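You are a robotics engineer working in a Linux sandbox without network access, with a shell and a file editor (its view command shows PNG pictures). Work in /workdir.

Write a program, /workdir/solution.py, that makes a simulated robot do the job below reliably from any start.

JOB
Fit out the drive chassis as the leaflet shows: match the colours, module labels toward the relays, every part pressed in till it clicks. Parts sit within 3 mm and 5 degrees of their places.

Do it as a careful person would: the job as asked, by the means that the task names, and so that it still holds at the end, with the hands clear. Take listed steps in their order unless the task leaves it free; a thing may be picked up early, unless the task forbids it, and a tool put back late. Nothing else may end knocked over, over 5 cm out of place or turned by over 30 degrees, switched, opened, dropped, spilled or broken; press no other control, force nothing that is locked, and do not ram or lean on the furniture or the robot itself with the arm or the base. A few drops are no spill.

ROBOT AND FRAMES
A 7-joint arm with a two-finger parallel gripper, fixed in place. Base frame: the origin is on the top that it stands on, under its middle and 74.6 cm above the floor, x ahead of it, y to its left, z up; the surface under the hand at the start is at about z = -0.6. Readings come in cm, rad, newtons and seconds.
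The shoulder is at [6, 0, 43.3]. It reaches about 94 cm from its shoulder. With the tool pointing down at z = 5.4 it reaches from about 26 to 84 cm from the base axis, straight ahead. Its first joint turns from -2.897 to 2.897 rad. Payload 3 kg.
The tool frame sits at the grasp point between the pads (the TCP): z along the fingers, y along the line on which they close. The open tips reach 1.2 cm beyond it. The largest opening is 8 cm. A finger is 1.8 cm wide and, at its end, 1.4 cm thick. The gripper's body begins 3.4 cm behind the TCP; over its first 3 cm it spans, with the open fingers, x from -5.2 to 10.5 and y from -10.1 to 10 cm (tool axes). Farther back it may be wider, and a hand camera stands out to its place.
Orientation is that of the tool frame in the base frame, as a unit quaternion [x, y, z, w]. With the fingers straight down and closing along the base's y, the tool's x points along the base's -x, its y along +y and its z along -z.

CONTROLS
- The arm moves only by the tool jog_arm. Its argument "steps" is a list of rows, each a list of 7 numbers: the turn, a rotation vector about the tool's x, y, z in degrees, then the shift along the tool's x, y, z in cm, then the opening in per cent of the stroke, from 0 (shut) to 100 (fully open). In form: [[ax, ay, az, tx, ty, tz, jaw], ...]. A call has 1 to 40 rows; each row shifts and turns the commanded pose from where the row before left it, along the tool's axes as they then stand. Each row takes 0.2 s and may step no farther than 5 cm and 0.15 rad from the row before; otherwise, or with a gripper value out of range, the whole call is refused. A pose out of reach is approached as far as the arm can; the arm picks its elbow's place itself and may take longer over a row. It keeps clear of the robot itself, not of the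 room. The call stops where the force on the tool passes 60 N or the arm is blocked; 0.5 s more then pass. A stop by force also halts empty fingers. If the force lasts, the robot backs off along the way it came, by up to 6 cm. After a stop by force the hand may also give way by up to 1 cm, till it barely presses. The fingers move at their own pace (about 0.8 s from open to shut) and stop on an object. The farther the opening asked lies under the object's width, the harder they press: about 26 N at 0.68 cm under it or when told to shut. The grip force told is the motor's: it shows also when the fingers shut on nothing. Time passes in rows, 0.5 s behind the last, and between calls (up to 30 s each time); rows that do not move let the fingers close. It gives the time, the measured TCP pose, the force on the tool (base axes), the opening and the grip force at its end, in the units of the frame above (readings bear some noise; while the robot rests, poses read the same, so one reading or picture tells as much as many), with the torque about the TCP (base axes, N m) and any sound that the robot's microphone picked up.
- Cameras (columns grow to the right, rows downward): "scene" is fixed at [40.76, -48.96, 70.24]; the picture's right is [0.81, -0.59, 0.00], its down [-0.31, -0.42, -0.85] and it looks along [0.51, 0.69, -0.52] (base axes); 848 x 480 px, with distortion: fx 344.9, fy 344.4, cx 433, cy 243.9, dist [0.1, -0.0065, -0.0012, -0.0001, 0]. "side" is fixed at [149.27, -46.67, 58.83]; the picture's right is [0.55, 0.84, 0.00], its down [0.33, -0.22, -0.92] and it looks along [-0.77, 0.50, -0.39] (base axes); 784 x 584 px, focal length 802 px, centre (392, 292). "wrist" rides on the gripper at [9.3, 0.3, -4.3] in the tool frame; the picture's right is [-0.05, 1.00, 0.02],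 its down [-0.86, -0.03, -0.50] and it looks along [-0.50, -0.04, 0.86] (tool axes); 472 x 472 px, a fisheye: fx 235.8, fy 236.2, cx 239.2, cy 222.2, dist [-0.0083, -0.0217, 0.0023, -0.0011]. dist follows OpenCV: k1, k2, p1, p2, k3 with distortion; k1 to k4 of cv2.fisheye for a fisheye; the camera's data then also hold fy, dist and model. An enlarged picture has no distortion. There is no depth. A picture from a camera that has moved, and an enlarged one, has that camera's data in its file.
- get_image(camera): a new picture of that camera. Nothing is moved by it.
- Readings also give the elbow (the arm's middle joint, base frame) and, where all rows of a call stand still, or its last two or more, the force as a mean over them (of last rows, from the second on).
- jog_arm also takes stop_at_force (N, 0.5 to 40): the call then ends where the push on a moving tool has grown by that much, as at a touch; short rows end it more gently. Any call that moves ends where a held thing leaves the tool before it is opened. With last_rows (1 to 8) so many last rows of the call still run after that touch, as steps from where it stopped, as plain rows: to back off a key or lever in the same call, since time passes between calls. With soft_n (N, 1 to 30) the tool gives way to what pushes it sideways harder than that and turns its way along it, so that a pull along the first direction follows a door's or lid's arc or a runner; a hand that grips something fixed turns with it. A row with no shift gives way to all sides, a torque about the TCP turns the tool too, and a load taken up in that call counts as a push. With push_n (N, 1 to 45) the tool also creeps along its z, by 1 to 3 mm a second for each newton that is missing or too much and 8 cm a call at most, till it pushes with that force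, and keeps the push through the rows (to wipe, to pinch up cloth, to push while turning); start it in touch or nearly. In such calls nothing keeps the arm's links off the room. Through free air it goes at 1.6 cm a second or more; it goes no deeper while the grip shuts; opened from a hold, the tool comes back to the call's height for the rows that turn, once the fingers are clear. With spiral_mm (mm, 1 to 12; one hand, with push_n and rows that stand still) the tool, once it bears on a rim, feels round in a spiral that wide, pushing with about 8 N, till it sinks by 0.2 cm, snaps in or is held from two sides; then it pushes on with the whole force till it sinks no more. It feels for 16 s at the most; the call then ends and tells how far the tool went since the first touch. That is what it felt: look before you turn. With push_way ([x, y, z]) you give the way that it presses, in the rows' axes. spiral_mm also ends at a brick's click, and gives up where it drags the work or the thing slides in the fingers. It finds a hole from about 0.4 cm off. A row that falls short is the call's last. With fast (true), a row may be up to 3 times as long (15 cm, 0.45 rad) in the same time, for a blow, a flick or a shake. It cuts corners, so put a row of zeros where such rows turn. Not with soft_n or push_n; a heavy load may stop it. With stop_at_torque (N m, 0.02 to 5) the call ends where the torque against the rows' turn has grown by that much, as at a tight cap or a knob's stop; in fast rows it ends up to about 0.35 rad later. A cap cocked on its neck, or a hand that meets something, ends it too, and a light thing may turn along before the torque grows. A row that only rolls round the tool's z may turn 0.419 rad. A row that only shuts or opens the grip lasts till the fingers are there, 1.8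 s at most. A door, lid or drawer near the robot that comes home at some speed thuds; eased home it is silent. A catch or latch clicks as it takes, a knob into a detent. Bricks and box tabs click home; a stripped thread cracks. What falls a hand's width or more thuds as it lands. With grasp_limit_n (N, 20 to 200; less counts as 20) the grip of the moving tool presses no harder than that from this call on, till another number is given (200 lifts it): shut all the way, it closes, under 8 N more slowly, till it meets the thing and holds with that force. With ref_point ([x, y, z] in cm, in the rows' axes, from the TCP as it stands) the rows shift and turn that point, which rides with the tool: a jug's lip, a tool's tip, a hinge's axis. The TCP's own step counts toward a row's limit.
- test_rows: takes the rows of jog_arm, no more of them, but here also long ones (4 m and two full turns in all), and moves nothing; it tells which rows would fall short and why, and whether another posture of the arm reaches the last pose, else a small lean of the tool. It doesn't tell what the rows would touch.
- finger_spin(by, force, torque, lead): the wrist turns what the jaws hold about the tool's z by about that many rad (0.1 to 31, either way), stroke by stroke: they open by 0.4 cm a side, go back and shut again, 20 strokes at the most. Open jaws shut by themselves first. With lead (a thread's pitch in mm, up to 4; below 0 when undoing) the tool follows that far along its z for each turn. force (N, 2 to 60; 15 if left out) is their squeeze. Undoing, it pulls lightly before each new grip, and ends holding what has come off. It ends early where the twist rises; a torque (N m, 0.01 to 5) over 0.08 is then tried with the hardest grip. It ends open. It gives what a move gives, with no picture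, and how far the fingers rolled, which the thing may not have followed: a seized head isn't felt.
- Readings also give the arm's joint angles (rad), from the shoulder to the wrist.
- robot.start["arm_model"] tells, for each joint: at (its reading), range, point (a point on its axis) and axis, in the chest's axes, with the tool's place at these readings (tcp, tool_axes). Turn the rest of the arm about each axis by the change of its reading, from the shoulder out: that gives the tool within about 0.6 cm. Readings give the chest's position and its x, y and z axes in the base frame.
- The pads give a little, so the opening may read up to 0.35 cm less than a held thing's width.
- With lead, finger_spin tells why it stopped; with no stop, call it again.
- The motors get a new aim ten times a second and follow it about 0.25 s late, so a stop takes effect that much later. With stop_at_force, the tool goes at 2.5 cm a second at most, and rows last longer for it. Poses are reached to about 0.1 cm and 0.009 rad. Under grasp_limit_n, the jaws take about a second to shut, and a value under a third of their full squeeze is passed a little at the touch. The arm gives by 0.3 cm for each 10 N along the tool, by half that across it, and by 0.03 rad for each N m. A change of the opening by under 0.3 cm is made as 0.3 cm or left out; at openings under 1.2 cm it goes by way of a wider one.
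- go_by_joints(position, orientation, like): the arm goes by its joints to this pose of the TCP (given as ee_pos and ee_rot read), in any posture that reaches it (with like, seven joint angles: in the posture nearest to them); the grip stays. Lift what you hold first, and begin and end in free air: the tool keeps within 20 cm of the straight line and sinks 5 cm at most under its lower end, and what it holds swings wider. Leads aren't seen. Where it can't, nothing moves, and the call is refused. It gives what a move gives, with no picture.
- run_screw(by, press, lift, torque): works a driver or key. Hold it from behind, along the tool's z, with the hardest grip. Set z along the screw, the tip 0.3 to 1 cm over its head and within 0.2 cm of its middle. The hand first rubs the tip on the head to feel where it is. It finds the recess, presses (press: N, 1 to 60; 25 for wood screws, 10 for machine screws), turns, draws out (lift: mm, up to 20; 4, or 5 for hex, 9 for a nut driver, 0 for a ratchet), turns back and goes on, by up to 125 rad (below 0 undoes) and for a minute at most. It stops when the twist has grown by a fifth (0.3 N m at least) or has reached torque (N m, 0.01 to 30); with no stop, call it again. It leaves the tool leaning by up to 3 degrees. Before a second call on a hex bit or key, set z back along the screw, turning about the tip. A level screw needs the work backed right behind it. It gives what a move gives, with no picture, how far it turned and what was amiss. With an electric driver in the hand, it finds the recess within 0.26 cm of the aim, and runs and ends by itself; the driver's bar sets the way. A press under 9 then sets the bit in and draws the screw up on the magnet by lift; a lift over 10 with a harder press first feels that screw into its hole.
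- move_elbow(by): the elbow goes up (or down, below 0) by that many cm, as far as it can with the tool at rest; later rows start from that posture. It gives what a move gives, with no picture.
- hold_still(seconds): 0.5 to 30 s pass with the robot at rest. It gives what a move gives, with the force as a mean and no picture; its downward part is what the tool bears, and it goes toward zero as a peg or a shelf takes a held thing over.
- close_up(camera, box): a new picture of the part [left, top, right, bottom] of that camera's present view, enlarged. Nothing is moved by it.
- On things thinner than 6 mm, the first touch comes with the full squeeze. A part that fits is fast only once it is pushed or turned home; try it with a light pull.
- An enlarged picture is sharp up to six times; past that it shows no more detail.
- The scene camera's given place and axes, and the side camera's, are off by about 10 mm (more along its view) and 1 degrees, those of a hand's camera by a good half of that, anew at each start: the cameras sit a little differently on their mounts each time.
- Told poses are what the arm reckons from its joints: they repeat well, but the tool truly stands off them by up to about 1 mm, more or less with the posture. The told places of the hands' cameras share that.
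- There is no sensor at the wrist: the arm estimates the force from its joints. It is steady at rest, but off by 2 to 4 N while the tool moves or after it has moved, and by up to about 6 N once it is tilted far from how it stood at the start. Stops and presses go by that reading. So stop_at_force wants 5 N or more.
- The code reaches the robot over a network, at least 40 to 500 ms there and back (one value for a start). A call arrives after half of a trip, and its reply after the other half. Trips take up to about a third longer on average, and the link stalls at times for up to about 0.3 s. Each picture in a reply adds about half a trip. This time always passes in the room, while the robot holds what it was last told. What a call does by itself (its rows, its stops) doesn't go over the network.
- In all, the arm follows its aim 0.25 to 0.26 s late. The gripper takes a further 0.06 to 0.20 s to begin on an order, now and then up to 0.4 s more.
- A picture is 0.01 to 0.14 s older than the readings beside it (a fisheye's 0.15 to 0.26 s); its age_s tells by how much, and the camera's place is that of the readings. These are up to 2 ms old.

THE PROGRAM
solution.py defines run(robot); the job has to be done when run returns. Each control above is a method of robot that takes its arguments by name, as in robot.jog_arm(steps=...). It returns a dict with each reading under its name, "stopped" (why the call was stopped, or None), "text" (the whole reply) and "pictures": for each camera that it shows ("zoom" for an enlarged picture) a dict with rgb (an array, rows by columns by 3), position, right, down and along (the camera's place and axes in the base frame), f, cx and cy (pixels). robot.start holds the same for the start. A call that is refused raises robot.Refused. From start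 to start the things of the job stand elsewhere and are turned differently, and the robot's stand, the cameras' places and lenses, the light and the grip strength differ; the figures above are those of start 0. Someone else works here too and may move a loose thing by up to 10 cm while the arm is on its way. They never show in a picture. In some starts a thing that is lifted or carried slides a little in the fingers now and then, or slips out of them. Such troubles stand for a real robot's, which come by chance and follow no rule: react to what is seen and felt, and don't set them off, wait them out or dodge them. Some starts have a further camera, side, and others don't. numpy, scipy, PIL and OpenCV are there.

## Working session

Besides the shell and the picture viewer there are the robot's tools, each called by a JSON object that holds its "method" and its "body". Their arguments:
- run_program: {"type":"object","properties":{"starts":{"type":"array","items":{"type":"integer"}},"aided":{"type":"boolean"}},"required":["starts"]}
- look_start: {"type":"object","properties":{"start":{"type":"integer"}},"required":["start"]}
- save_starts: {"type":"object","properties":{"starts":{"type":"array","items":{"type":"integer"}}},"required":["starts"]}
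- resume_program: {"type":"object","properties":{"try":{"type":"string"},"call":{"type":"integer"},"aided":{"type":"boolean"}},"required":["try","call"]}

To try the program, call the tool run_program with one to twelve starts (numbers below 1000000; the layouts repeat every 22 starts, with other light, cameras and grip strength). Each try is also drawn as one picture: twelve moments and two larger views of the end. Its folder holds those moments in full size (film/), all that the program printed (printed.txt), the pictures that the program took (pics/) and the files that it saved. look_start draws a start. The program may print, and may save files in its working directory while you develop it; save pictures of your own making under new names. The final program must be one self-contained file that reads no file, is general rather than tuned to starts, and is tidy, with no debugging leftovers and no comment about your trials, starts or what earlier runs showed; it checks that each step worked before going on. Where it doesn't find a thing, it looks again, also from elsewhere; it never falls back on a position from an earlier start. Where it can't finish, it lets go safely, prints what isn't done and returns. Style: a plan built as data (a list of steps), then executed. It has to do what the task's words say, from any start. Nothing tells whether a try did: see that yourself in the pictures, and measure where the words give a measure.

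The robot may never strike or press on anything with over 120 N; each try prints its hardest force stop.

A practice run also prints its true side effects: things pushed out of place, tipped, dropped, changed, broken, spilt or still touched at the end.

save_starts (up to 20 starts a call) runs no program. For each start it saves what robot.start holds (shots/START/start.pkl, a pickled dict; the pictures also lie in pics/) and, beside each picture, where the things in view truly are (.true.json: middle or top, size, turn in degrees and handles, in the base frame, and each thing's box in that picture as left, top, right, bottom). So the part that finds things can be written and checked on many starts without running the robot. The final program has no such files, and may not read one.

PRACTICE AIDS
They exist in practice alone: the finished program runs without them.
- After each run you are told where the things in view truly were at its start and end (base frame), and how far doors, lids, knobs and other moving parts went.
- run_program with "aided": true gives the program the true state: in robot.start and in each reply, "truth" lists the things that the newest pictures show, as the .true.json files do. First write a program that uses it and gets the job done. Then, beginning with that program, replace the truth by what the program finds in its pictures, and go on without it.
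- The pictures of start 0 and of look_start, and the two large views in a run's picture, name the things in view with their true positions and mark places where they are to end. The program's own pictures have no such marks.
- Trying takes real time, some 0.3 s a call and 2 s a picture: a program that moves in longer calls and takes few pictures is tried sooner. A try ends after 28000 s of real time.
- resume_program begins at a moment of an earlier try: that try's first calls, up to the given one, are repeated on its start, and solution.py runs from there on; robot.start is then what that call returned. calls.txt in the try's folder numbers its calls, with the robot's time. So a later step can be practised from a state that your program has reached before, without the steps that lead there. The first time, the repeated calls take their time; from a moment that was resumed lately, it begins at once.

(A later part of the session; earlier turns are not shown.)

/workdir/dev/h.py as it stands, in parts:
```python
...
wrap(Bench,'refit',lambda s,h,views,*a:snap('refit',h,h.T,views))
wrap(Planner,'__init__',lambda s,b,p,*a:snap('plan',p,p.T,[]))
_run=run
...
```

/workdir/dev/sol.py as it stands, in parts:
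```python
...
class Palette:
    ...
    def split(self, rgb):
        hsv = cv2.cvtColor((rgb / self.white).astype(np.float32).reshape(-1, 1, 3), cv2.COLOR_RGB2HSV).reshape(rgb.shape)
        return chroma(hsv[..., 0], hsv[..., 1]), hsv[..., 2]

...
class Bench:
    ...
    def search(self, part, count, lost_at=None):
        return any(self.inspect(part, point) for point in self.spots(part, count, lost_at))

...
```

{"method": "run_program", "body": {"starts": [135,142,144,151,143,145,148,149,150,152,153,146], "aided": true}}

```text
start 135: the program ran to its end; ended at 1489 s after 1083 calls; force stops 2, the hardest at 92 N; side effects: none; picture: runs/017_start135/film.png
truly, at the start (base frame, cm): drive chassis middle [34.3, 43.7, 1.3], turned 133.0 degrees; white power module middle [50.5, 28.0, 3.1], turned 137.0 degrees; orange drive module middle [48.4, 14.0, 3.1], turned 137.0 degrees; yellow drive module middle [55.1, 40.9, 0.4], turned -59.0 degrees; teal drive module middle [42.6, 19.4, 3.1], turned 137.0 degrees; white terminal plug middle [33.9, 61.4, -0.1], turned 42.0 degrees; orange terminal plug middle [29.1, 65.0, -0.1], turned -56.0 degrees; yellow terminal plug middle [16.7, 59.8, 1.6], turned 137.0 degrees; teal terminal plug middle [25.8, 60.6, 1.6], turned -47.0 degrees; plug-in relay middle [20.6, 55.7, 2.3], turned -47.0 degrees; plug-in relay middle [6.8, 66.5, 0.2], turned 21.0 degrees; plug-in relay middle [12.9, 42.2, 0.2], turned 155.0 degrees; red flat fuse middle [9.4, 43.7, -0.4], turned -73.0 degrees; blue flat fuse middle [-1.3, 58.2, -0.4], turned 55.0 degrees; clock battery middle [8.4, 59.6, 2.7], turned 54.0 degrees
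truly, at the end (base frame, cm): drive chassis middle [34.3, 43.7, 1.3], turned 133.0 degrees; white power module middle [37.3, 35.6, 3.7], turned 133.0 degrees; orange drive module middle [33.6, 39.5, 3.7], turned 133.0 degrees; yellow drive module middle [30.1, 43.4, 3.7], turned 133.0 degrees; teal drive module middle [26.4, 47.2, 3.7], turned 133.0 degrees; white terminal plug middle [36.4, 34.8, 7.2], turned -47.0 degrees; orange terminal plug middle [32.7, 38.6, 7.2], turned 133.0 degrees; yellow terminal plug middle [29.1, 42.5, 7.2], turned -47.0 degrees; teal terminal plug middle [25.5, 46.4, 7.2], turned -47.0 degrees; plug-in relay middle [38.1, 46.4, 2.8], turned -47.0 degrees; plug-in relay middle [43.5, 40.6, 2.8], turned -47.0 degrees; plug-in relay middle [40.8, 43.5, 2.8], turned 133.0 degrees; red flat fuse middle [35.6, 49.0, 2.3], turned 134.0 degrees; blue flat fuse middle [33.7, 51.1, 2.3], turned 133.0 degrees; clock battery middle [31.5, 53.5, 2.3], turned 66.0 degrees
1083 1292 ++++++++++++++

start 142: the program ran to its end; ended at 1598 s after 1157 calls; force stops 0; side effects: none; picture: runs/017_start142/film.png
truly, at the start (base frame, cm): drive chassis middle [56.8, 9.5, 2.1], turned 95.0 degrees; white power module middle [46.5, -31.3, 1.1], turned 91.0 degrees; orange drive module middle [69.0, -10.7, 1.1], turned -84.0 degrees; yellow drive module middle [59.3, -19.6, 4.0], turned 94.0 degrees; teal drive module middle [36.4, -22.4, 1.1], turned 12.0 degrees; white terminal plug middle [67.5, 33.7, 0.6], turned 78.0 degrees; orange terminal plug middle [59.4, 46.6, 0.6], turned 47.0 degrees; yellow terminal plug middle [51.8, 46.3, 0.6], turned -87.0 degrees; teal terminal plug middle [66.2, 37.6, 0.6], turned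 72.0 degrees; plug-in relay middle [51.9, 28.0, 3.1], turned -86.0 degrees; plug-in relay middle [51.0, 39.9, 3.1], turned -86.0 degrees; plug-in relay middle [36.1, 44.7, 0.9], turned 36.0 degrees; red flat fuse middle [42.8, 48.5, 0.3], turned -17.0 degrees; blue flat fuse middle [42.5, 37.3, 2.8], turned 94.0 degrees; clock battery middle [44.5, 40.6, 3.5], turned -7.0 degrees; chassis module board middle [52.8, -15.8, 0.8], turned 94.0 degrees
truly, at the end (base frame, cm): drive chassis middle [56.7, 9.3, 2.1], turned 96.0 degrees; white power module middle [54.0, 0.6, 4.6], turned 96.0 degrees; orange drive module middle [53.4, 6.2, 4.6], turned 96.0 degrees; yellow drive module middle [52.8, 11.7, 4.6], turned 96.0 degrees; teal drive module middle [52.3, 17.3, 4.6], turned 96.0 degrees; white terminal plug middle [52.7, 0.5, 8.3], turned -84.0 degrees; orange terminal plug middle [52.1, 6.1, 8.3], turned -85.0 degrees; yellow terminal plug middle [51.6, 11.6, 8.3], turned -85.0 degrees; teal terminal plug middle [50.9, 17.2, 8.3], turned -85.0 degrees; plug-in relay middle [62.0, 5.1, 3.6], turned -84.0 degrees; plug-in relay middle [61.6, 9.2, 3.7], turned 96.0 degrees; plug-in relay middle [62.4, 0.9, 3.6], turned 96.0 degrees; red flat fuse middle [61.1, 13.0, 3.1], turned 95.0 degrees; blue flat fuse middle [60.8, 16.0, 3.1], turned 96.0 degrees; clock battery middle [60.4, 19.4, 3.1], turned -146.0 degrees; chassis module board middle [52.8, -15.8, 0.8], turned 94.0 degrees
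1157 1392 ++++++++++++++

start 144: the program ran to its end; ended at 321 s after 238 calls; force stops 0; side effects: none; picture: runs/017_start144/film.png
truly, at the start (base frame, cm): drive chassis middle [40.7, 43.4, 1.9], turned 124.0 degrees; white power module middle [51.0, 13.2, 3.7], turned 116.0 degrees; orange drive module middle [61.4, 39.2, 0.9], turned 66.0 degrees; yellow drive module middle [61.8, 18.4, 3.7], turned 116.0 degrees; teal drive module middle [37.5, 18.0, 2.3], turned -142.0 degrees; white terminal plug middle [40.3, 71.6, 0.4], turned -165.0 degrees; orange terminal plug middle [27.9, 79.6, 0.4], turned 165.0 degrees; yellow terminal plug middle [23.1, 62.9, 2.1], turned -64.0 degrees; teal terminal plug middle [38.6, 60.3, 0.4], turned 134.0 degrees; plug-in relay middle [30.9, 53.8, 0.7], turned -127.0 degrees; plug-in relay middle [17.3, 72.9, 0.7], turned 19.0 degrees; plug-in relay middle [18.2, 47.0, 0.7], turned -36.0 degrees; red flat fuse middle [14.2, 62.4, 2.2], turned -64.0 degrees; blue flat fuse middle [-1.1, 51.1, 0.1], turned 2.0 degrees; clock battery middle [11.5, 64.4, 3.2], turned -160.0 degrees; drive chassis leaflet middle [17.6, 26.8, 12.9], turned 128.0 degrees
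truly, at the end (base frame, cm): drive chassis middle [40.7, 43.4, 1.9], turned 124.0 degrees; white power module middle [51.0, 13.2, 3.7], turned 116.0 degrees; orange drive module middle [61.4, 39.2, 0.9], turned 66.0 degrees; yellow drive module middle [61.8, 18.4, 3.7], turned 116.0 degrees; teal drive module middle [37.5, 18.0, 2.3], turned -142.0 degrees; white terminal plug middle [40.3, 71.6, 0.4], turned -165.0 degrees; orange terminal plug middle [27.9, 79.6, 0.4], turned 165.0 degrees; yellow terminal plug middle [23.1, 62.9, 2.1], turned -64.0 degrees; teal terminal plug middle [38.6, 60.3, 0.4], turned 134.0 degrees; plug-in relay middle [30.9, 53.8, 0.7], turned -127.0 degrees; plug-in relay middle [17.3, 72.9, 0.7], turned 19.0 degrees; plug-in relay middle [24.2, 47.9, 0.7], turned -36.0 degrees; red flat fuse middle [14.2, 62.4, 2.2], turned -64.0 degrees; blue flat fuse middle [-1.1, 51.1, 0.1], turned 2.0 degrees; clock battery middle [11.5, 64.4, 3.2], turned -160.0 degrees; chassis plug board middle [21.8, 62.3, 0.6], turned 116.0 degrees
~~~~~~~~~~~~~~~~~~~^^
  File "solution.py", line 1765, in blocker
    freed = Planner(self.bench, self.part, without=gone)
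  File "solution.py", line 2191, in g
    c=before(self,*a,**k) if before else None
      ~~~~~~^^^^^^^^^^^^^
TypeError: <lambda>() got an unexpected keyword argument 'without'

238 340 --------------

start 151: the program ran to its end; ended at 351 s after 215 calls; force stops 0; side effects: none; picture: runs/017_start151/film.png
truly, at the start (base frame, cm): drive chassis middle [52.5, 30.8, 1.9], turned -127.0 degrees; white power module middle [80.3, 43.1, 3.2], turned -118.0 degrees; orange drive module middle [70.8, 44.2, 3.8], turned -120.0 degrees; yellow drive module middle [48.1, 52.0, 1.0], turned -21.0 degrees; teal drive module middle [60.4, 50.1, 3.8], turned -120.0 degrees; white terminal plug middle [24.0, 15.2, 0.5], turned -35.0 degrees; orange terminal plug middle [33.8, 25.0, 0.5], turned -154.0 degrees; yellow terminal plug middle [35.9, 10.5, 2.2], turned -109.0 degrees; teal terminal plug middle [30.3, 28.3, 0.5], turned 173.0 degrees; plug-in relay middle [45.3, 19.3, 0.8], turned -29.0 degrees; plug-in relay middle [33.6, 5.1, 2.9], turned 67.0 degrees; plug-in relay middle [47.2, -4.6, 0.8], turned 51.0 degrees; red flat fuse middle [43.2, -6.8, 0.2], turned 73.0 degrees; blue flat fuse middle [38.1, -5.1, 0.2], turned -113.0 degrees; clock battery middle [41.2, 2.9, 3.3], turned -19.0 degrees; drive chassis leaflet middle [70.0, 10.1, 13.0], turned -127.0 degrees
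truly, at the end (base frame, cm): drive chassis middle [52.5, 30.8, 1.9], turned -127.0 degrees; white power module middle [80.3, 43.1, 3.2], turned -118.0 degrees; orange drive module middle [70.8, 44.2, 3.8], turned -120.0 degrees; yellow drive module middle [48.1, 52.0, 1.0], turned -21.0 degrees; teal drive module middle [60.4, 50.1, 3.8], turned -120.0 degrees; white terminal plug middle [24.0, 15.2, 0.5], turned -35.0 degrees; orange terminal plug middle [33.8, 25.0, 0.5], turned -154.0 degrees; yellow terminal plug middle [35.9, 10.5, 2.2], turned -109.0 degrees; teal terminal plug middle [30.3, 28.3, 0.5], turned 173.0 degrees; plug-in relay middle [30.1, 49.1, 0.8], turned 60.0 degrees; plug-in relay middle [33.6, 5.1, 2.9], turned 67.0 degrees; plug-in relay middle [47.2, -4.6, 0.8], turned 51.0 degrees; red flat fuse middle [43.2, -6.8, 0.2], turned 73.0 degrees; blue flat fuse middle [38.1, -5.1, 0.2], turned -113.0 degrees; clock battery middle [41.2, 2.9, 3.3], turned -19.0 degrees; chassis module board middle [67.6, 50.7, 0.7], turned -120.0 degrees
~~~~~~~~~~~~~~~~~~~^^
  File "solution.py", line 1765, in blocker
    freed = Planner(self.bench, self.part, without=gone)
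  File "solution.py", line 2191, in g
    c=before(self,*a,**k) if before else None
      ~~~~~~^^^^^^^^^^^^^
TypeError: <lambda>() got an unexpected keyword argument 'without'

215 361 --------------

start 143: the program ran to its end; ended at 2011 s after 1426 calls; force stops 1, the hardest at 60 N; side effects: none; picture: runs/017_start143/film.png
truly, at the start (base frame, cm): drive chassis middle [46.9, 36.7, 1.5], turned 111.0 degrees; white power module middle [58.6, 3.0, 3.3], turned 133.0 degrees; orange drive module middle [67.2, 26.2, 2.2], turned 17.0 degrees; yellow drive module middle [67.3, 11.2, 3.3], turned 133.0 degrees; teal drive module middle [50.2, -5.0, 0.5], turned 106.0 degrees; white terminal plug middle [35.0, 70.8, 0.0], turned -128.0 degrees; orange terminal plug middle [46.4, 61.3, 0.0], turned -88.0 degrees; yellow terminal plug middle [36.3, 48.0, 0.0], turned -71.0 degrees; teal terminal plug middle [42.9, 65.6, 0.0], turned 103.0 degrees; plug-in relay middle [19.3, 65.2, 0.3], turned -155.0 degrees; plug-in relay middle [25.3, 61.8, 2.4], turned -54.0 degrees; plug-in relay middle [12.2, 60.0, 0.3], turned 32.0 degrees; red flat fuse middle [13.4, 48.3, -0.3], turned 109.0 degrees; blue flat fuse middle [22.8, 39.5, -0.3], turned 138.0 degrees; clock battery middle [17.0, 59.7, 2.8], turned -107.0 degrees; chassis module board middle [60.1, 10.0, 0.2], turned 133.0 degrees
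truly, at the end (base frame, cm): drive chassis middle [46.9, 36.7, 1.5], turned 111.0 degrees; white power module middle [46.5, 27.9, 3.9], turned 111.0 degrees; orange drive module middle [44.6, 32.9, 3.9], turned 110.0 degrees; yellow drive module middle [42.7, 38.0, 3.9], turned 111.0 degrees; teal drive module middle [40.8, 43.0, 3.9], turned 111.0 degrees; white terminal plug middle [45.4, 27.4, 7.4], turned 111.0 degrees; orange terminal plug middle [43.5, 32.5, 7.4], turned 111.0 degrees; yellow terminal plug middle [41.6, 37.5, 7.4], turned -69.0 degrees; teal terminal plug middle [39.7, 42.6, 7.4], turned -69.0 degrees; plug-in relay middle [51.5, 37.7, 3.0], turned -69.0 degrees; plug-in relay middle [52.9, 34.0, 3.0], turned -69.0 degrees; plug-in relay middle [54.3, 30.2, 2.9], turned 111.0 degrees; red flat fuse middle [50.2, 41.2, 2.4], turned 111.0 degrees; blue flat fuse middle [22.8, 39.5, -0.3], turned 138.0 degrees; clock battery middle [48.0, 47.0, 2.4], turned -146.0 degrees
1426 1622 ++++++++++++-+ 534s 899s 1171: can't get there 1183: can't get there 1195: can't get there 1207: can't get there 1219: can't get there 1231: can't get there 1243: can't get there 1255: can't get there 1267: can't get there 1315: can't get there 1327: can't get there 1339: can't get there 1351: can't get there 1363

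start 145: the program ran to its end; ended at 2612 s after 1824 calls; force stops 2, the hardest at 96 N; side effects: none; picture: runs/017_start145/film.png
truly, at the start (base frame, cm): drive chassis middle [55.2, 4.1, 1.5], turned 114.0 degrees; white power module middle [48.0, -29.7, 3.4], turned 108.0 degrees; orange drive module middle [65.4, -10.4, 2.4], turned 95.0 degrees; yellow drive module middle [66.9, -36.2, 0.5], turned 116.0 degrees; teal drive module middle [33.6, -24.5, 0.5], turned -178.0 degrees; white terminal plug middle [66.1, 23.8, 0.0], turned 157.0 degrees; orange terminal plug middle [62.3, 41.7, 0.0], turned 69.0 degrees; yellow terminal plug middle [53.0, 29.9, 1.7], turned -90.0 degrees; teal terminal plug middle [60.4, 23.9, 1.7], turned -90.0 degrees; plug-in relay middle [52.9, 24.0, 2.5], turned -90.0 degrees; plug-in relay middle [51.4, 41.5, 0.3], turned 179.0 degrees; plug-in relay middle [40.7, 41.5, 0.3], turned -179.0 degrees; red flat fuse middle [36.0, 33.9, -0.3], turned 3.0 degrees; blue flat fuse middle [44.6, 28.9, 1.8], turned -90.0 degrees; clock battery middle [44.9, 39.1, 2.8], turned 51.0 degrees; chassis plug board middle [51.5, 29.9, 0.2], turned 90.0 degrees
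truly, at the end (base frame, cm): drive chassis middle [55.2, 4.1, 1.5], turned 114.0 degrees; white power module middle [55.3, -4.9, 3.9], turned 114.0 degrees; orange drive module middle [53.1, 0.2, 4.0], turned 115.0 degrees; yellow drive module middle [50.8, 5.2, 3.9], turned 114.0 degrees; teal drive module middle [48.5, 10.2, 3.9], turned 114.0 degrees; white terminal plug middle [54.2, -5.4, 7.6], turned -65.0 degrees; orange terminal plug middle [51.9, -0.4, 7.6], turned 115.0 degrees; yellow terminal plug middle [49.6, 4.7, 7.6], turned -65.0 degrees; teal terminal plug middle [47.3, 9.7, 7.6], turned 115.0 degrees; plug-in relay middle [61.4, 1.8, 3.0], turned -66.0 degrees; plug-in relay middle [59.8, 5.6, 3.0], turned -65.0 degrees; plug-in relay middle [63.2, -2.0, 3.0], turned -66.0 degrees; red flat fuse middle [30.3, 91.3, -63.3], turned -101.0 degrees; blue flat fuse middle [56.9, 11.7, 2.5], turned 115.0 degrees; clock battery middle [55.6, 14.8, 2.5], turned 98.0 degrees
1824 2070 +++++++++++-++ 572s 710s 923s 1118s 1221:it wasn't found 1321:it wasn't found 1436:it wasn't found 1624:it wasn't found 1725:it wasn't found 1820:it wasn't found

start 148: the program ran to its end; ended at 1672 s after 1193 calls; force stops 1, the hardest at 72 N; side effects: none; picture: runs/017_start148/film.png
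truly, at the start (base frame, cm): drive chassis middle [43.5, 38.7, 1.3], turned -133.0 degrees; white power module middle [50.0, 16.8, 3.2], turned 133.0 degrees; orange drive module middle [71.3, 12.6, 0.4], turned -50.0 degrees; yellow drive module middle [67.1, 34.4, 0.4], turned 124.0 degrees; teal drive module middle [55.5, 10.9, 3.2], turned 133.0 degrees; white terminal plug middle [31.9, 71.1, -0.1], turned -134.0 degrees; orange terminal plug middle [41.9, 63.2, -0.1], turned -104.0 degrees; yellow terminal plug middle [26.2, 56.9, 1.6], turned -50.0 degrees; teal terminal plug middle [43.4, 58.9, -0.1], turned 123.0 degrees; plug-in relay middle [30.0, 52.5, 2.3], turned -55.0 degrees; plug-in relay middle [22.5, 61.3, 2.3], turned -50.0 degrees; plug-in relay middle [9.7, 57.8, 0.2], turned -141.0 degrees; red flat fuse middle [15.4, 45.0, -0.4], turned 134.0 degrees; blue flat fuse middle [27.5, 43.2, -0.4], turned 40.0 degrees; clock battery middle [17.7, 56.0, 2.7], turned 102.0 degrees; chassis plug board middle [25.1, 55.9, 0.1], turned 130.0 degrees
truly, at the end (base frame, cm): drive chassis middle [43.5, 38.7, 1.3], turned -133.0 degrees; white power module middle [51.6, 42.3, 3.8], turned -133.0 degrees; orange drive module middle [48.0, 38.3, 3.8], turned -133.0 degrees; yellow drive module middle [44.3, 34.3, 3.8], turned -133.0 degrees; teal drive module middle [40.6, 30.3, 3.8], turned -133.0 degrees; white terminal plug middle [52.6, 41.4, 7.3], turned -133.0 degrees; orange terminal plug middle [48.9, 37.4, 7.3], turned -133.0 degrees; yellow terminal plug middle [45.2, 33.5, 7.3], turned -133.0 degrees; teal terminal plug middle [41.5, 29.4, 7.3], turned -133.0 degrees; plug-in relay middle [40.6, 42.3, 2.9], turned 48.0 degrees; plug-in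 relay middle [43.3, 45.3, 2.8], turned 48.0 degrees; plug-in relay middle [46.0, 48.2, 2.8], turned -133.0 degrees; red flat fuse middle [38.0, 39.6, 2.3], turned -133.0 degrees; blue flat fuse middle [36.0, 37.4, 2.3], turned -133.0 degrees; clock battery middle [33.8, 35.0, 2.3], turned -92.0 degrees
1193 1432 ++++++++++++++

start 149: the program ran to its end; ended at 3083 s after 2109 calls; force stops 2, the hardest at 91 N; side effects: none; picture: runs/017_start149/film.png
truly, at the start (base frame, cm): drive chassis middle [38.8, 39.8, 2.0], turned -57.0 degrees; white power module middle [56.4, 7.3, 1.0], turned 139.0 degrees; orange drive module middle [61.2, 32.2, 1.0], turned -16.0 degrees; yellow drive module middle [70.0, 18.0, 1.0], turned -164.0 degrees; teal drive module middle [42.4, 6.3, 1.0], turned -145.0 degrees; white terminal plug middle [35.6, 62.6, 0.6], turned 107.0 degrees; orange terminal plug middle [32.7, 66.3, 0.6], turned 48.0 degrees; yellow terminal plug middle [13.6, 68.6, 0.6], turned -72.0 degrees; teal terminal plug middle [31.2, 73.1, 0.6], turned -45.0 degrees; plug-in relay middle [24.0, 55.7, 2.9], turned -51.0 degrees; plug-in relay middle [16.9, 64.3, 2.9], turned 125.0 degrees; plug-in relay middle [17.9, 50.7, 2.9], turned -51.0 degrees; red flat fuse middle [24.0, 47.7, 0.3], turned -28.0 degrees; blue flat fuse middle [19.4, 44.4, 0.3], turned -48.0 degrees; clock battery middle [8.7, 59.5, 3.2], turned 170.0 degrees; drive chassis leaflet middle [13.8, 22.8, 13.1], turned 133.0 degrees
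truly, at the end (base frame, cm): drive chassis middle [38.8, 39.8, 2.0], turned -57.0 degrees; white power module middle [29.2, -24.4, 1.0], turned -69.0 degrees; orange drive module middle [40.2, 43.8, 4.3], turned -57.0 degrees; yellow drive module middle [43.0, 39.5, 4.3], turned -57.0 degrees; teal drive module middle [45.9, 35.1, 4.3], turned -57.0 degrees; white terminal plug middle [35.6, 62.6, 0.6], turned 107.0 degrees; orange terminal plug middle [41.2, 44.5, 7.7], turned 123.0 degrees; yellow terminal plug middle [44.0, 40.1, 7.7], turned -57.0 degrees; teal terminal plug middle [46.8, 35.7, 7.7], turned -57.0 degrees; plug-in relay middle [30.5, 44.4, 3.4], turned -57.0 degrees; plug-in relay middle [34.8, 37.9, 3.4], turned -57.0 degrees; plug-in relay middle [32.6, 41.1, 3.4], turned -57.0 degrees; red flat fuse middle [36.7, 35.0, 2.9], turned -57.0 degrees; blue flat fuse middle [38.2, 32.6, 2.9], turned -57.0 degrees; clock battery middle [39.9, 29.9, 2.9], turned 173.0 degrees
2109 2314 -+++-+++++++++ 197s 200:it slipped out 368:it wasn't found 503R 505R 508R 509R 510R 512R 513R 514R 516R 521R 523R 526R 527R 528R 531R 532R 533R 535R 536R 537R 539R 542R 544R 545R 546R 547R 548R 549R 550R 551R 552:the measured one 685R 688R 690R 691R 692R 695R 696R 698R 699R 700R 701R 702R 707R 709R 712R 713R 714R

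start 150: the program ran to its end; ended at 2080 s after 1551 calls; force stops 0; side effects: none; picture: runs/017_start150/film.png
truly, at the start (base frame, cm): drive chassis middle [45.7, 37.3, 1.8], turned -138.0 degrees; white power module middle [40.2, 8.9, 0.8], turned 28.0 degrees; orange drive module middle [56.9, 24.7, 0.8], turned -65.0 degrees; yellow drive module middle [66.2, 9.8, 3.7], turned 120.0 degrees; teal drive module middle [46.3, 19.3, 0.8], turned 103.0 degrees; white terminal plug middle [40.5, 64.7, 0.3], turned -23.0 degrees; orange terminal plug middle [45.1, 56.7, 0.3], turned -13.0 degrees; yellow terminal plug middle [23.9, 59.4, 2.0], turned 134.0 degrees; teal terminal plug middle [31.5, 72.5, 0.3], turned -137.0 degrees; plug-in relay middle [28.4, 55.5, 2.8], turned -41.0 degrees; plug-in relay middle [19.4, 63.3, 2.8], turned -41.0 degrees; plug-in relay middle [22.8, 49.1, 2.8], turned -41.0 degrees; red flat fuse middle [11.4, 67.3, 0.0], turned 118.0 degrees; blue flat fuse middle [28.4, 44.3, 0.0], turned 35.0 degrees; clock battery middle [11.7, 58.6, 3.2], turned -13.0 degrees; chassis module board middle [58.8, 10.4, 0.5], turned 120.0 degrees
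truly, at the end (base frame, cm): drive chassis middle [45.7, 37.4, 1.8], turned -138.0 degrees; white power module middle [54.3, 40.2, 4.3], turned -138.0 degrees; orange drive module middle [50.1, 36.6, 4.3], turned -138.0 degrees; yellow drive module middle [46.0, 32.8, 4.3], turned -138.0 degrees; teal drive module middle [41.9, 29.1, 4.3], turned -138.0 degrees; white terminal plug middle [55.2, 39.3, 7.9], turned 42.0 degrees; orange terminal plug middle [51.0, 35.6, 7.9], turned -138.0 degrees; yellow terminal plug middle [46.9, 31.9, 7.9], turned -138.0 degrees; teal terminal plug middle [42.8, 28.2, 7.9], turned -138.0 degrees; plug-in relay middle [49.2, 46.9, 3.3], turned -138.0 degrees; plug-in relay middle [46.1, 44.1, 3.3], turned 42.0 degrees; plug-in relay middle [43.0, 41.3, 3.3], turned 42.0 degrees; red flat fuse middle [40.2, 38.7, 2.8], turned -138.0 degrees; blue flat fuse middle [38.0, 36.8, 2.8], turned 42.0 degrees; clock battery middle [35.4, 34.5, 2.8], turned -91.0 degrees
1551 1726 ++++++++++++++ 243s 246:it slipped out 335s 338:it slipped out 384:lie where it did 501:lie where it did 612s 1128s 1243s

start 152: the program ran to its end; ended at 1765 s after 1246 calls; force stops 0; side effects: none; picture: runs/017_start152/film.png
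truly, at the start (base frame, cm): drive chassis middle [56.5, 19.7, 1.8], turned 105.0 degrees; white power module middle [53.9, -9.6, 3.6], turned 102.0 degrees; orange drive module middle [63.8, 1.3, 3.6], turned 104.0 degrees; yellow drive module middle [73.8, 3.8, 0.8], turned 19.0 degrees; teal drive module middle [48.6, -22.2, 0.8], turned 100.0 degrees; white terminal plug middle [62.4, 56.1, 0.3], turned -166.0 degrees; orange terminal plug middle [66.0, 52.5, 0.3], turned 76.0 degrees; yellow terminal plug middle [51.5, 44.3, 2.0], turned 101.0 degrees; teal terminal plug middle [64.5, 47.2, 0.3], turned -160.0 degrees; plug-in relay middle [52.5, 38.5, 2.8], turned -80.0 degrees; plug-in relay middle [50.5, 50.1, 2.8], turned -80.0 degrees; plug-in relay middle [35.7, 37.2, 0.6], turned -47.0 degrees; red flat fuse middle [34.0, 50.7, 0.0], turned 29.0 degrees; blue flat fuse middle [42.3, 55.3, 0.0], turned -28.0 degrees; clock battery middle [43.3, 49.0, 3.1], turned -34.0 degrees; drive chassis leaflet middle [26.3, 15.4, 12.8], turned 100.0 degrees
truly, at the end (base frame, cm): drive chassis middle [56.5, 19.7, 1.8], turned 105.0 degrees; white power module middle [55.2, 10.8, 4.2], turned 105.0 degrees; orange drive module middle [53.8, 16.2, 4.2], turned 105.0 degrees; yellow drive module middle [52.4, 21.5, 4.2], turned 105.0 degrees; teal drive module middle [51.0, 26.8, 4.2], turned 105.0 degrees; white terminal plug middle [53.9, 10.5, 7.8], turned -75.0 degrees; orange terminal plug middle [52.6, 15.8, 7.8], turned 105.0 degrees; yellow terminal plug middle [51.1, 21.1, 7.8], turned 105.0 degrees; teal terminal plug middle [49.7, 26.5, 7.8], turned 105.0 degrees; plug-in relay middle [62.3, 16.4, 3.3], turned 105.0 degrees; plug-in relay middle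 [61.2, 20.4, 3.3], turned 105.0 degrees; plug-in relay middle [63.3, 12.4, 3.3], turned 105.0 degrees; red flat fuse middle [60.3, 23.9, 2.8], turned 105.0 degrees; blue flat fuse middle [59.6, 26.8, 2.8], turned 105.0 degrees; clock battery middle [58.7, 30.0, 2.8], turned 9.0 degrees; chassis module board middle [58.8, -4.2, 0.5], turned 104.0 degrees
1246 1473 ++++++++++++++ 228s 435:rs met something 885s 910s

start 153: the program ran to its end; ended at 273 s after 196 calls; force stops 0; side effects: none; picture: runs/017_start153/film.png
truly, at the start (base frame, cm): drive chassis middle [57.2, 27.0, 1.9], turned 0.0 degrees; white power module middle [47.8, -6.8, 3.7], turned 102.0 degrees; orange drive module middle [55.5, 10.9, 1.6], turned 97.0 degrees; yellow drive module middle [70.5, 4.6, 1.0], turned 110.0 degrees; teal drive module middle [46.2, 0.8, 3.7], turned 102.0 degrees; white terminal plug middle [61.8, 61.9, 0.5], turned -21.0 degrees; orange terminal plug middle [57.9, 39.7, 0.5], turned -88.0 degrees; yellow terminal plug middle [54.0, 50.4, 2.1], turned -90.0 degrees; teal terminal plug middle [66.8, 50.7, 0.5], turned -168.0 degrees; plug-in relay middle [54.1, 44.8, 2.8], turned -90.0 degrees; plug-in relay middle [54.0, 56.0, 2.8], turned -90.0 degrees; plug-in relay middle [46.2, 44.8, 2.8], turned -90.0 degrees; red flat fuse middle [38.8, 40.9, 0.2], turned 94.0 degrees; blue flat fuse middle [38.3, 44.1, 0.2], turned -100.0 degrees; clock battery middle [47.2, 57.0, 3.2], turned 109.0 degrees; chassis module board middle [52.7, -1.8, 0.7], turned 102.0 degrees
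truly, at the end (base frame, cm): drive chassis middle [57.2, 27.0, 1.9], turned 0.0 degrees; white power module middle [47.8, -6.8, 3.7], turned 102.0 degrees; orange drive module middle [55.5, 10.9, 1.6], turned 97.0 degrees; yellow drive module middle [70.5, 4.6, 1.0], turned 110.0 degrees; teal drive module middle [46.2, 0.8, 3.7], turned 102.0 degrees; white terminal plug middle [61.8, 61.9, 0.5], turned -21.0 degrees; orange terminal plug middle [57.9, 39.7, 0.5], turned -88.0 degrees; yellow terminal plug middle [54.0, 50.4, 2.1], turned -90.0 degrees; teal terminal plug middle [66.8, 50.7, 0.5], turned -168.0 degrees; plug-in relay middle [54.1, 44.8, 2.8], turned -90.0 degrees; plug-in relay middle [54.0, 56.0, 2.8], turned -90.0 degrees; plug-in relay middle [46.2, 44.8, 2.8], turned -90.0 degrees; red flat fuse middle [38.8, 40.9, 0.2], turned 94.0 degrees; blue flat fuse middle [38.3, 44.1, 0.2], turned -100.0 degrees; clock battery middle [47.2, 57.0, 3.2], turned 109.0 degrees; chassis plug board middle [52.7, 50.4, 0.7], turned 90.0 degrees
~~~~~~~~~~~~~~~~~~~^^
  File "solution.py", line 1765, in blocker
    freed = Planner(self.bench, self.part, without=gone)
  File "solution.py", line 2191, in g
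    c=before(self,*a,**k) if before else None
      ~~~~~~^^^^^^^^^^^^^
TypeError: <lambda>() got an unexpected keyword argument 'without'

196 300 --------------

start 146: the program ran to its end; ended at 1512 s after 1114 calls; force stops 0; side effects: none; picture: runs/017_start146/film.png
truly, at the start (base frame, cm): drive chassis middle [57.8, 26.9, 2.1], turned 29.0 degrees; white power module middle [40.7, -10.0, 1.1], turned 40.0 degrees; orange drive module middle [71.7, 6.2, 1.1], turned -79.0 degrees; yellow drive module middle [63.1, -4.1, 3.9], turned 102.0 degrees; teal drive module middle [49.7, 1.4, 3.9], turned 102.0 degrees; white terminal plug middle [62.3, 57.6, 0.7], turned 173.0 degrees; orange terminal plug middle [57.4, 61.8, 0.7], turned 5.0 degrees; yellow terminal plug middle [46.7, 51.6, 2.3], turned -76.0 degrees; teal terminal plug middle [59.3, 53.0, 0.7], turned 28.0 degrees; plug-in relay middle [46.8, 38.3, 0.9], turned -86.0 degrees; plug-in relay middle [45.3, 57.2, 3.1], turned -76.0 degrees; plug-in relay middle [31.4, 46.7, 0.9], turned 112.0 degrees; red flat fuse middle [40.9, 64.5, 0.4], turned -26.0 degrees; blue flat fuse middle [39.0, 48.7, 2.4], turned -76.0 degrees; clock battery middle [37.5, 57.7, 3.4], turned -40.0 degrees; chassis module board middle [56.4, -1.3, 0.9], turned 102.0 degrees
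truly, at the end (base frame, cm): drive chassis middle [57.8, 26.9, 2.1], turned 29.0 degrees; white power module middle [49.0, 26.0, 4.5], turned 29.0 degrees; orange drive module middle [53.7, 28.6, 4.5], turned 29.0 degrees; yellow drive module middle [58.4, 31.2, 4.5], turned 29.0 degrees; teal drive module middle [63.1, 33.8, 4.5], turned 29.0 degrees; white terminal plug middle [48.4, 27.1, 8.0], turned 29.0 degrees; orange terminal plug middle [53.1, 29.7, 8.1], turned 29.0 degrees; yellow terminal plug middle [57.8, 32.3, 8.0], turned -151.0 degrees; teal terminal plug middle [62.5, 34.9, 8.0], turned 29.0 degrees; plug-in relay middle [56.0, 20.6, 3.6], turned -151.0 degrees; plug-in relay middle [59.5, 22.6, 3.6], turned -151.0 degrees; plug-in relay middle [52.4, 18.6, 3.6], turned 29.0 degrees; red flat fuse middle [62.7, 24.3, 3.1], turned 29.0 degrees; blue flat fuse middle [65.2, 25.8, 3.1], turned -151.0 degrees; clock battery middle [68.1, 27.3, 3.1], turned 108.0 degrees; chassis module board middle [56.4, -1.4, 0.9], turned 102.0 degrees
1114 1297 ++++++++++++++ 535:lie where it did
```

```bash
cd /workdir/dev && sed -i "s/wrap(Planner,'__init__',lambda s,b,p,\*a:/wrap(Planner,'__init__',lambda s,b,p,*a,**k:/" h.py; for r in 135 143 145 148 149; do echo == $r; grep -n -i "passed\|60 N\|backed\|blocked" ../runs/017_start$r/log.txt | cut -c1-330 | head -5; done
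```

```text
== 135
738:[579]    . jog 1 [32.63 38.7   8.5 ] F [-4.  2. -0.] w 1.44 22 heard: snap stopped in row 1: the force on the tool passed its limit at 60 N (the readings are from after the stop)
852:[656]    . jog 1 [25.48 46.49  8.48] F [-4.  3. -2.] w 1.46 22 heard: snap stopped in row 1: the force on the tool passed its limit at 92 N (the readings are from after the stop)
== 143
1395:[1065]    . jog 1 [51.66 37.91  4.99] F [ 1. -1.  1.] w 1.94 31 heard: snap stopped in row 1: the force on the tool passed its limit at 60 N (the readings are from after the stop)
== 145
257:[252]    . jog 1 [52.23 -0.16  5.62] F [ 2.  0. -0.] w 2.54 38 heard: snap stopped in row 1: the force on the tool passed its limit at 96 N (the readings are from after the stop)
1132:[877]    . jog 1 [61.31  1.75  4.52] F [ 0. -1. -0.] w 2.02 37 heard: snap stopped in row 1: the force on the tool passed its limit at 77 N (the readings are from after the stop)
== 148
803:[638]    . jog 1 [45.11 33.53  8.66] F [-1. -2.  3.] w 1.5 21 heard: snap stopped in row 1: the force on the tool passed its limit at 72 N (the readings are from after the stop)
== 149
466:[552]    . go_ 0 [-26.69  54.44  15.28] F [-2.  1.  2.] w 0.0 21 stopped: the arm was blocked (arm near the robot's body)
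467:[552] SETBACK the arm was blocked (arm near the robot's body); the commanded pose is now the measured one
468:white module: the arm was blocked (arm near the robot's body); the commanded pose is now the measured one
1567:[1369]    . jog 1 [32.65 41.23  4.81] F [0. 2. 2.] w 1.9 24 heard: snap stopped in row 1: the force on the tool passed its limit at 91 N (the readings are from after the stop)
1635:[1412]    . jog 1 [34.78 37.92  4.87] F [-2.  1.  3.] w 1.9 29 heard: snap stopped in row 1: the force on the tool passed its limit at 89 N (the readings are from after the stop)
```

```bash
cd /workdir/dev; cat lg; W=150 ./lg 017_start135 645 658; echo; W=150 ./lg 017_start145 238 254; echo;  W=150 ./lg 017_start149 1355 1371
```

```text
#!/bin/bash
# lg run from to [pattern-to-drop]
awk -v a=$2 -v b=$3 '{n=substr($1,2,length($1)-2)+0; if(substr($1,1,1)!="[") n=m; m=n; if(n>=a&&n<=b) print}' /workdir/runs/$1/log.txt | grep -vE "${4:-ZZZZ}" | sed 's/  */ /g' | cut -c1-${W:-170}
[645] truth teal terminal plug (25.6, 46.3, 8.6) -47.0 1
[645] . jog 2 [25.52 46.45 9.94] F [-3. 3. 0.] w 1.44 23 
[646] truth teal terminal plug (25.6, 46.4, 7.9) -47.0 1
[646] . jog 17 7 [25.53 46.55 9.23] F [-4. -1. 2.] w 1.44 23 stopped in row 11: touch
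[647] truth teal terminal plug (25.6, 46.4, 7.8) -47.0 1
[647] . jog 1 [25.52 46.52 9.18] F [-4. 1. 4.] w 1.44 23 
[648] . jog 1 [25.52 46.54 9.09] F [-5. -1. 9.] w 1.44 22 
[649] truth teal terminal plug (25.6, 46.4, 7.7) -47.0 1
[649] . jog 1 [25.53 46.55 9.04] F [-4. -3. 14.] w 1.44 23 
[650] . jog 1 [25.52 46.57 8.99] F [-7. -4. 17.] w 1.44 23 
[651] truth teal terminal plug (25.6, 46.4, 7.7) -47.0 0
[651] . jog 1 [25.51 46.57 8.98] F [-5. -3. 19.] w 1.44 23 
[652] truth teal terminal plug (25.6, 46.4, 7.6) -47.0 1
[652] . jog 1 [25.49 46.55 8.95] F [-4. -2. 20.] w 1.44 23 
[653] . jog 1 [25.49 46.55 8.94] F [-5. -3. 23.] w 1.44 22 
[654] truth teal terminal plug (25.6, 46.4, 7.5) -47.0 1
[654] . jog 1 [25.52 46.54 8.86] F [-5. -3. 26.] w 1.44 23 
[655] . jog 1 [25.52 46.53 8.85] F [-4. -1. 28.] w 1.44 22 
[656] truth teal terminal plug (25.5, 46.4, 7.2) -47.0 0
[656] . jog 1 [25.48 46.49 8.48] F [-4. 3. -2.] w 1.46 22 heard: snap stopped in row 1: the force on the tool passed its limit at 92 N (the readings a
[657] . jog 1 [25.48 46.5 8.48] F [-5. 1. 3.] w 1.46 23 
[658] . jog 1 [25.48 46.5 8.48] F [-5. 2. 1.] w 1.44 22 
[658] push True True peak 27.7 left -0.04

[238] truth orange drive module (53.1, 0.1, 6.7) 114.0 0
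[238] . jog 2 [52.32 -0.22 8.63] F [-0. 1. -0.] w 2.57 23 
[239] truth orange drive module (53.1, 0.1, 4.8) 114.0 0
[239] . jog 28 7 [52.34 -0.18 6.75] F [-1. 0. 1.] w 2.57 22 stopped in row 20: touch
[240] truth orange drive module (53.1, 0.1, 4.7) 114.0 0
[240] . jog 1 [52.34 -0.21 6.64] F [-2. -0. 5.] w 2.57 23 
[241] truth orange drive module (53.1, 0.1, 4.6) 114.0 0
[241] . jog 1 [52.35 -0.2 6.58] F [-3. 0. 9.] w 2.57 23 
[242] . jog 1 [52.35 -0.2 6.56] F [-5. -0. 14.] w 2.57 23 
[243] . jog 1 [52.35 -0.2 6.52] F [-3. 1. 17.] w 2.57 23 
[244] truth orange drive module (53.1, 0.1, 4.4) 114.0 0
[244] . jog 1 [52.33 -0.21 6.4 ] F [-3. 1. 19.] w 2.57 23 
[245] . jog 1 [52.32 -0.2 6.37] F [-3. 0. 21.] w 2.57 23 
[246] . jog 1 [52.32 -0.2 6.36] F [-4. 0. 24.] w 2.57 23 
[247] truth drive chassis (55.2, 4.1, 1.5) 115.0 0
[247] truth white power module (55.4, -4.9, 3.9) 114.0 0
[247] truth orange drive module (53.1, 0.2, 4.3) 114.0 1
[247] . jog 1 [52.27 -0.18 5.94] F [-2. -0. 17.] w 2.57 23 
[248] . jog 1 [52.25 -0.17 5.94] F [-3. -0. 22.] w 2.54 37 
[249] . jog 1 [52.25 -0.17 5.94] F [-4. -0. 24.] w 2.54 38 
[250] . jog 1 [52.25 -0.18 5.93] F [-4. 1. 29.] w 2.54 38 
[251] . jog 1 [52.24 -0.18 5.93] F [-3. 0. 32.] w 2.54 38 
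[252] truth orange drive module (53.0, 0.2, 4.0) 114.0 1
[252] . jog 1 [52.23 -0.16 5.62] F [ 2. 0. -0.] w 2.54 38 heard: snap stopped in row 1: the force on the tool passed its limit at 96 N (the readings a
[253] . jog 1 [52.23 -0.16 5.62] F [-1. -0. 5.] w 2.54 38 
[254] . jog 1 [52.23 -0.16 5.62] F [-1. 0. 3.] w 2.54 37 
[254] push True True peak 31.7 left -0.27

[1355] refit chassis 0.85 d[-0. 0.01 -0.01] r[-0. -0. -0.]
[1356] truth plug-in relay (32.6, 41.1, 5.1) -57.0 0
[1356] . jog 4 [32.63 41.21 6.59] F [0. 2. 3.] w 1.9 23 
[1357] truth plug-in relay (32.7, 41.2, 4.7) -57.0 0
[1357] . jog 2 [32.71 41.24 6.23] F [0. 1. 1.] w 1.9 24 
[1358] truth plug-in relay (32.8, 41.3, 4.1) -57.0 0
[1358] . jog 17 7 [32.79 41.35 5.64] F [0. 1. 4.] w 1.9 24 stopped in row 10: touch
[1359] truth plug-in relay (32.7, 41.2, 4.1) -57.0 0
[1359] . jog 1 [32.72 41.31 5.56] F [0. 1. 9.] w 1.9 23 
[1360] truth plug-in relay (32.8, 41.2, 4.0) -57.0 0
[1360] . jog 1 [32.79 41.32 5.46] F [-0. 1. 12.] w 1.9 23 
[1361] truth plug-in relay (32.7, 41.2, 3.9) -57.0 0
[1361] . jog 1 [32.76 41.33 5.44] F [-2. -1. 17.] w 1.9 23 
[1362] truth plug-in relay (32.7, 41.2, 3.9) -57.0 1
[1362] . jog 1 [32.73 41.31 5.4 ] F [-4. -0. 21.] w 1.9 23 
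[1363] . jog 1 [32.69 41.32 5.36] F [-2. -2. 23.] w 1.9 24 
[1364] truth plug-in relay (32.7, 41.2, 3.8) -57.0 1
[1364] . jog 1 [32.69 41.3 5.26] F [-2. -0. 24.] w 1.9 24 
[1365] . jog 1 [32.67 41.3 5.25] F [ 1. -2. 28.] w 1.9 24 
[1366] . jog 1 [32.68 41.29 5.23] F [-1. -1. 30.] w 1.9 23 
[1367] truth plug-in relay (32.7, 41.2, 3.7) -57.0 1
[1367] . jog 1 [32.68 41.31 5.2 ] F [-1. -1. 33.] w 1.9 24 
[1368] . jog 1 [32.68 41.3 5.17] F [-0. -0. 35.] w 1.9 24 
[1369] truth yellow drive module (43.0, 39.5, 4.3) -57.0 0
[1369] truth plug-in relay (32.6, 41.2, 3.4) -57.0 0
[1369] . jog 1 [32.65 41.23 4.81] F [0. 2. 2.] w 1.9 24 heard: snap stopped in row 1: the force on the tool passed its limit at 91 N (the readings are
[1370] . jog 1 [32.65 41.23 4.81] F [-1. 0. 7.] w 1.9 24 
[1371] . jog 1 [32.65 41.23 4.81] F [-1. 0. 5.] w 1.9 24 
[1371] push True True peak 35.0 left -0.02
```

```bash
cd /workdir/dev && cat pushes.py; grep -c "passed its limit" ../runs/01[567]_start*/log.txt
```

```text
import sys,re,numpy as np
for r in sys.argv[1:]:
    out=''; seq=[]
    for l in open(f'/workdir/runs/{r}/log.txt'):
        if 'PLAN' in l: name=l.split('PLAN ')[1]; name=[k for k in('module','plug','relay','fuse','battery') if k in name][0][0]; seat='seat' in l
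        m=re.search(r'\. jog (\d+) (7 )?\[(.*?)\] F \[(.*?)\]',l)
        if m:
            if m[2]: seq=[]
            seq.append(np.array((m[3]+' '+m[4]).split(),float))
        if '  push' in l and seat:
            s=np.array(seq); w=l.split()
            out+='%s%.0f/%.2f/%.2f%s '%(name,float(w[5]),np.linalg.norm(s[0,:2]-s[-1,:2]),np.linalg.norm(s[:,:2]-s[-1,:2],axis=1).max(),'' if w[3]=='True' else '!'+w[7])
    print(r[-4:],out)
../runs/015_start111/log.txt:0
../runs/015_start116/log.txt:0
../runs/015_start117/log.txt:0
../runs/015_start119/log.txt:0
../runs/016_start132/log.txt:0
../runs/016_start134/log.txt:0
../runs/016_start135/log.txt:4
../runs/016_start136/log.txt:0
../runs/016_start137/log.txt:0
../runs/016_start140/log.txt:0
../runs/016_start142/log.txt:0
../runs/016_start144/log.txt:0
../runs/016_start146/log.txt:2
../runs/016_start147/log.txt:0
../runs/016_start151/log.txt:1
../runs/016_start153/log.txt:0
../runs/017_start135/log.txt:2
../runs/017_start142/log.txt:0
../runs/017_start143/log.txt:1
../runs/017_start144/log.txt:0
../runs/017_start145/log.txt:2
../runs/017_start146/log.txt:0
../runs/017_start148/log.txt:1
../runs/017_start149/log.txt:2
../runs/017_start150/log.txt:0
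../runs/017_start151/log.txt:0
../runs/017_start152/log.txt:0
../runs/017_start153/log.txt:0
```

```bash
cd /workdir/dev && cat > a6.py <<'E'
import sys,re,glob,numpy as np
rows=[]
for f in sorted(glob.glob('/workdir/runs/0[12]*_start*/log.txt')):
    if f.split('/')[3][:3]<sys.argv[1]: continue
    prev=None; name='?'
    for l in open(f):
        if 'PLAN' in l: name=[k for k in('module','plug','relay','fuse','battery') if k in l][0][0]
        m=re.search(r'\[(\d+)\] +\. jog (\d+) (\d+ )?\[(.*?)\] F \[(.*?)\] w ([\d.]+) (\d+)',l)
        if m:
            cur=np.array((m[4]+' '+m[5]).split(),float)
            if 'snap' in l and prev is not None:
                s=re.search(r'limit at (\d+)',l)
                rows.append((prev[5],prev[2]-cur[2],name,int(m[7]),int(s[1]) if s else 0,f.split('/')[3][1:3]+':'+f.split('/')[3][-3:]))
            prev=cur
rows.sort(reverse=True)
print(len(rows))
print(' | '.join('%s F%.0f d%.2f g%d%s %s'%(r[2],r[0],r[1],r[3],' STOP%d'%r[4] if r[4] else '',r[5]) for r in rows if r[0]>=24 or r[4]))
E
python3 a6.py 015
```

```text
333
m F43 d0.55 g45 STOP60 16:151 | b F41 d0.11 g44 16:132 | r F40 d0.41 g61 17:142 | r F39 d0.47 g48 16:134 | r F39 d0.36 g50 16:140 | p F38 d0.46 g45 16:151 | r F38 d0.42 g49 16:134 | r F38 d0.38 g68 15:116 | p F37 d0.46 g43 16:132 | r F37 d0.37 g38 17:143 | r F37 d0.34 g50 16:140 | r F36 d0.46 g39 16:153 | r F36 d0.45 g50 16:134 | p F36 d0.44 g68 16:136 | p F36 d0.41 g23 15:111 | r F36 d0.40 g37 STOP77 17:145 | r F36 d0.37 g44 16:132 | r F36 d0.37 g26 17:148 | p F36 d0.37 g45 16:151 | r F36 d0.35 g68 15:116 | r F36 d0.35 g28 17:148 | r F36 d0.32 g29 STOP89 17:149 | f F36 d0.28 g63 16:142 | f F35 d0.52 g39 16:153 | m F35 d0.47 g63 16:142 | m F35 d0.44 g22 17:146 | r F35 d0.43 g62 16:142 | r F35 d0.43 g53 16:147 |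 r F35 d0.40 g37 17:143 | p F35 d0.37 g21 STOP72 17:148 | r F35 d0.36 g24 STOP91 17:149 | r F35 d0.30 g31 STOP60 17:143 | f F34 d0.60 g50 16:140 | p F34 d0.53 g45 16:151 | p F34 d0.46 g27 17:148 | r F34 d0.45 g22 17:150 | p F34 d0.45 g44 16:132 | p F34 d0.44 g47 16:135 | r F34 d0.40 g28 17:148 | p F34 d0.39 g23 15:111 | r F34 d0.36 g50 16:140 | p F34 d0.36 g22 15:111 | p F34 d0.35 g45 STOP75 16:146 | m F34 d0.29 g38 17:143 | f F33 d0.53 g24 15:117 | m F33 d0.47 g39 16:153 | f F33 d0.47 g23 17:150 | m F33 d0.46 g39 16:153 | m F33 d0.43 g53 16:147 | r F33 d0.42 g21 17:150 | r F33 d0.40 g53 16:137 | p F33 d0.39 g23 15:111 | m F33 d0.35 g23 15:111 | r F32 d0.49 g23 15:111 | r F32 d0.45 g53 16:147 | p F32 d0.44 g68 16:136 | b F32 d0.43 g23 15:111 | p F32 d0.42 g68 16:136 | p F32 d0.42 g21 17:148 | m F32 d0.42 g34 15:119 | f F32 d0.41 g26 17:150 | m F32 d0.41 g24 15:111 | r F32 d0.40 g24 15:117 | r F32 d0.38 g39 16:153 | m F32 d0.36 g53 16:147 | m F32 d0.31 g38 STOP96 17:145 | p F32 d0.11 g44 16:132 | r F31 d0.65 g24 17:149 | r F31 d0.44 g27 17:150 | m F31 d0.44 g63 16:142 | f F31 d0.44 g40 16:153 | p F31 d0.39 g22 STOP60 17:135 | m F31 d0.39 g53 16:147 | p F31 d0.39 g22 17:146 | r F31 d0.37 g68 15:116 | m F31 d0.37 g23 15:111 | r F31 d0.35 g31 17:145 | m F30 d0.62 g25 17:142 | m F30 d0.46 g38 17:142 | p F30 d0.43 g39 16:153 | p F30 d0.39 g44 16:132 | r F30 d0.38 g44 16:132 | m F30 d0.38 g45 16:132 | p F30 d0.38 g47 STOP86 16:135 | m F30 d0.35 g45 16:146 | m F30 d0.28 g38 17:145 | f F29 d0.74 g49 16:134 | m F29 d0.50 g38 17:145 | p F29 d0.46 g24 17:135 | m F29 d0.44 g44 16:132 | p F29 d0.41 g25 17:152 | r F29 d0.40 g39 16:153 | m F29 d0.40 g23 17:146 | p F29 d0.38 g22 17:146 | r F29 d0.38 g68 16:136 | p F29 d0.31 g48 STOP60 16:135 | r F29 d0.30 g23 15:111 | f F28 d0.68 g44 16:146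 | p F28 d0.48 g68 16:136 | p F28 d0.44 g27 17:146 | r F28 d0.42 g34 15:119 | r F28 d0.41 g23 15:111 | m F28 d0.40 g44 16:132 | m F28 d0.37 g63 16:142 | p F28 d0.37 g22 STOP92 17:135 | m F28 d0.36 g49 16:134 | m F27 d0.58 g25 17:142 | p F27 d0.45 g21 17:148 | f F27 d0.42 g38 17:142 | m F27 d0.41 g38 17:145 | r F27 d0.37 g53 16:137 | r F27 d0.37 g44 16:132 | r F27 d0.37 g22 17:145 | p F27 d0.37 g45 16:146 | b F27 d0.34 g38 17:145 | f F27 d0.32 g22 15:111 | b F27 d0.12 g39 16:153 | f F26 d0.51 g35 17:143 | p F26 d0.50 g63 16:142 | m F26 d0.48 g34 15:119 | p F26 d0.44 g30 17:142 | p F26 d0.40 g45 16:146 | m F26 d0.38 g45 16:146 | m F26 d0.38 g45 16:146 | r F26 d0.36 g68 16:136 | p F25 d0.47 g24 17:152 | p F25 d0.47 g47 STOP60 16:135 | m F25 d0.46 g34 15:119 | m F25 d0.43 g39 16:153 | m F25 d0.41 g22 17:146 | f F25 d0.40 g23 17:135 | m F25 d0.34 g22 17:146 | m F25 d0.32 g53 16:147 | r F25 d0.29 g68 16:136 | m F25 d0.20 g68 15:116 | r F25 d0.17 g53 16:147 | r F25 d0.17 g40 17:152 | m F25 d0.16 g68 15:116 | f F24 d0.41 g22 17:145 | f F24 d0.34 g47 16:135 | r F24 d0.29 g53 16:137 | r F24 d0.16 g30 17:152 | p F21 d0.34 g45 STOP60 16:146
```

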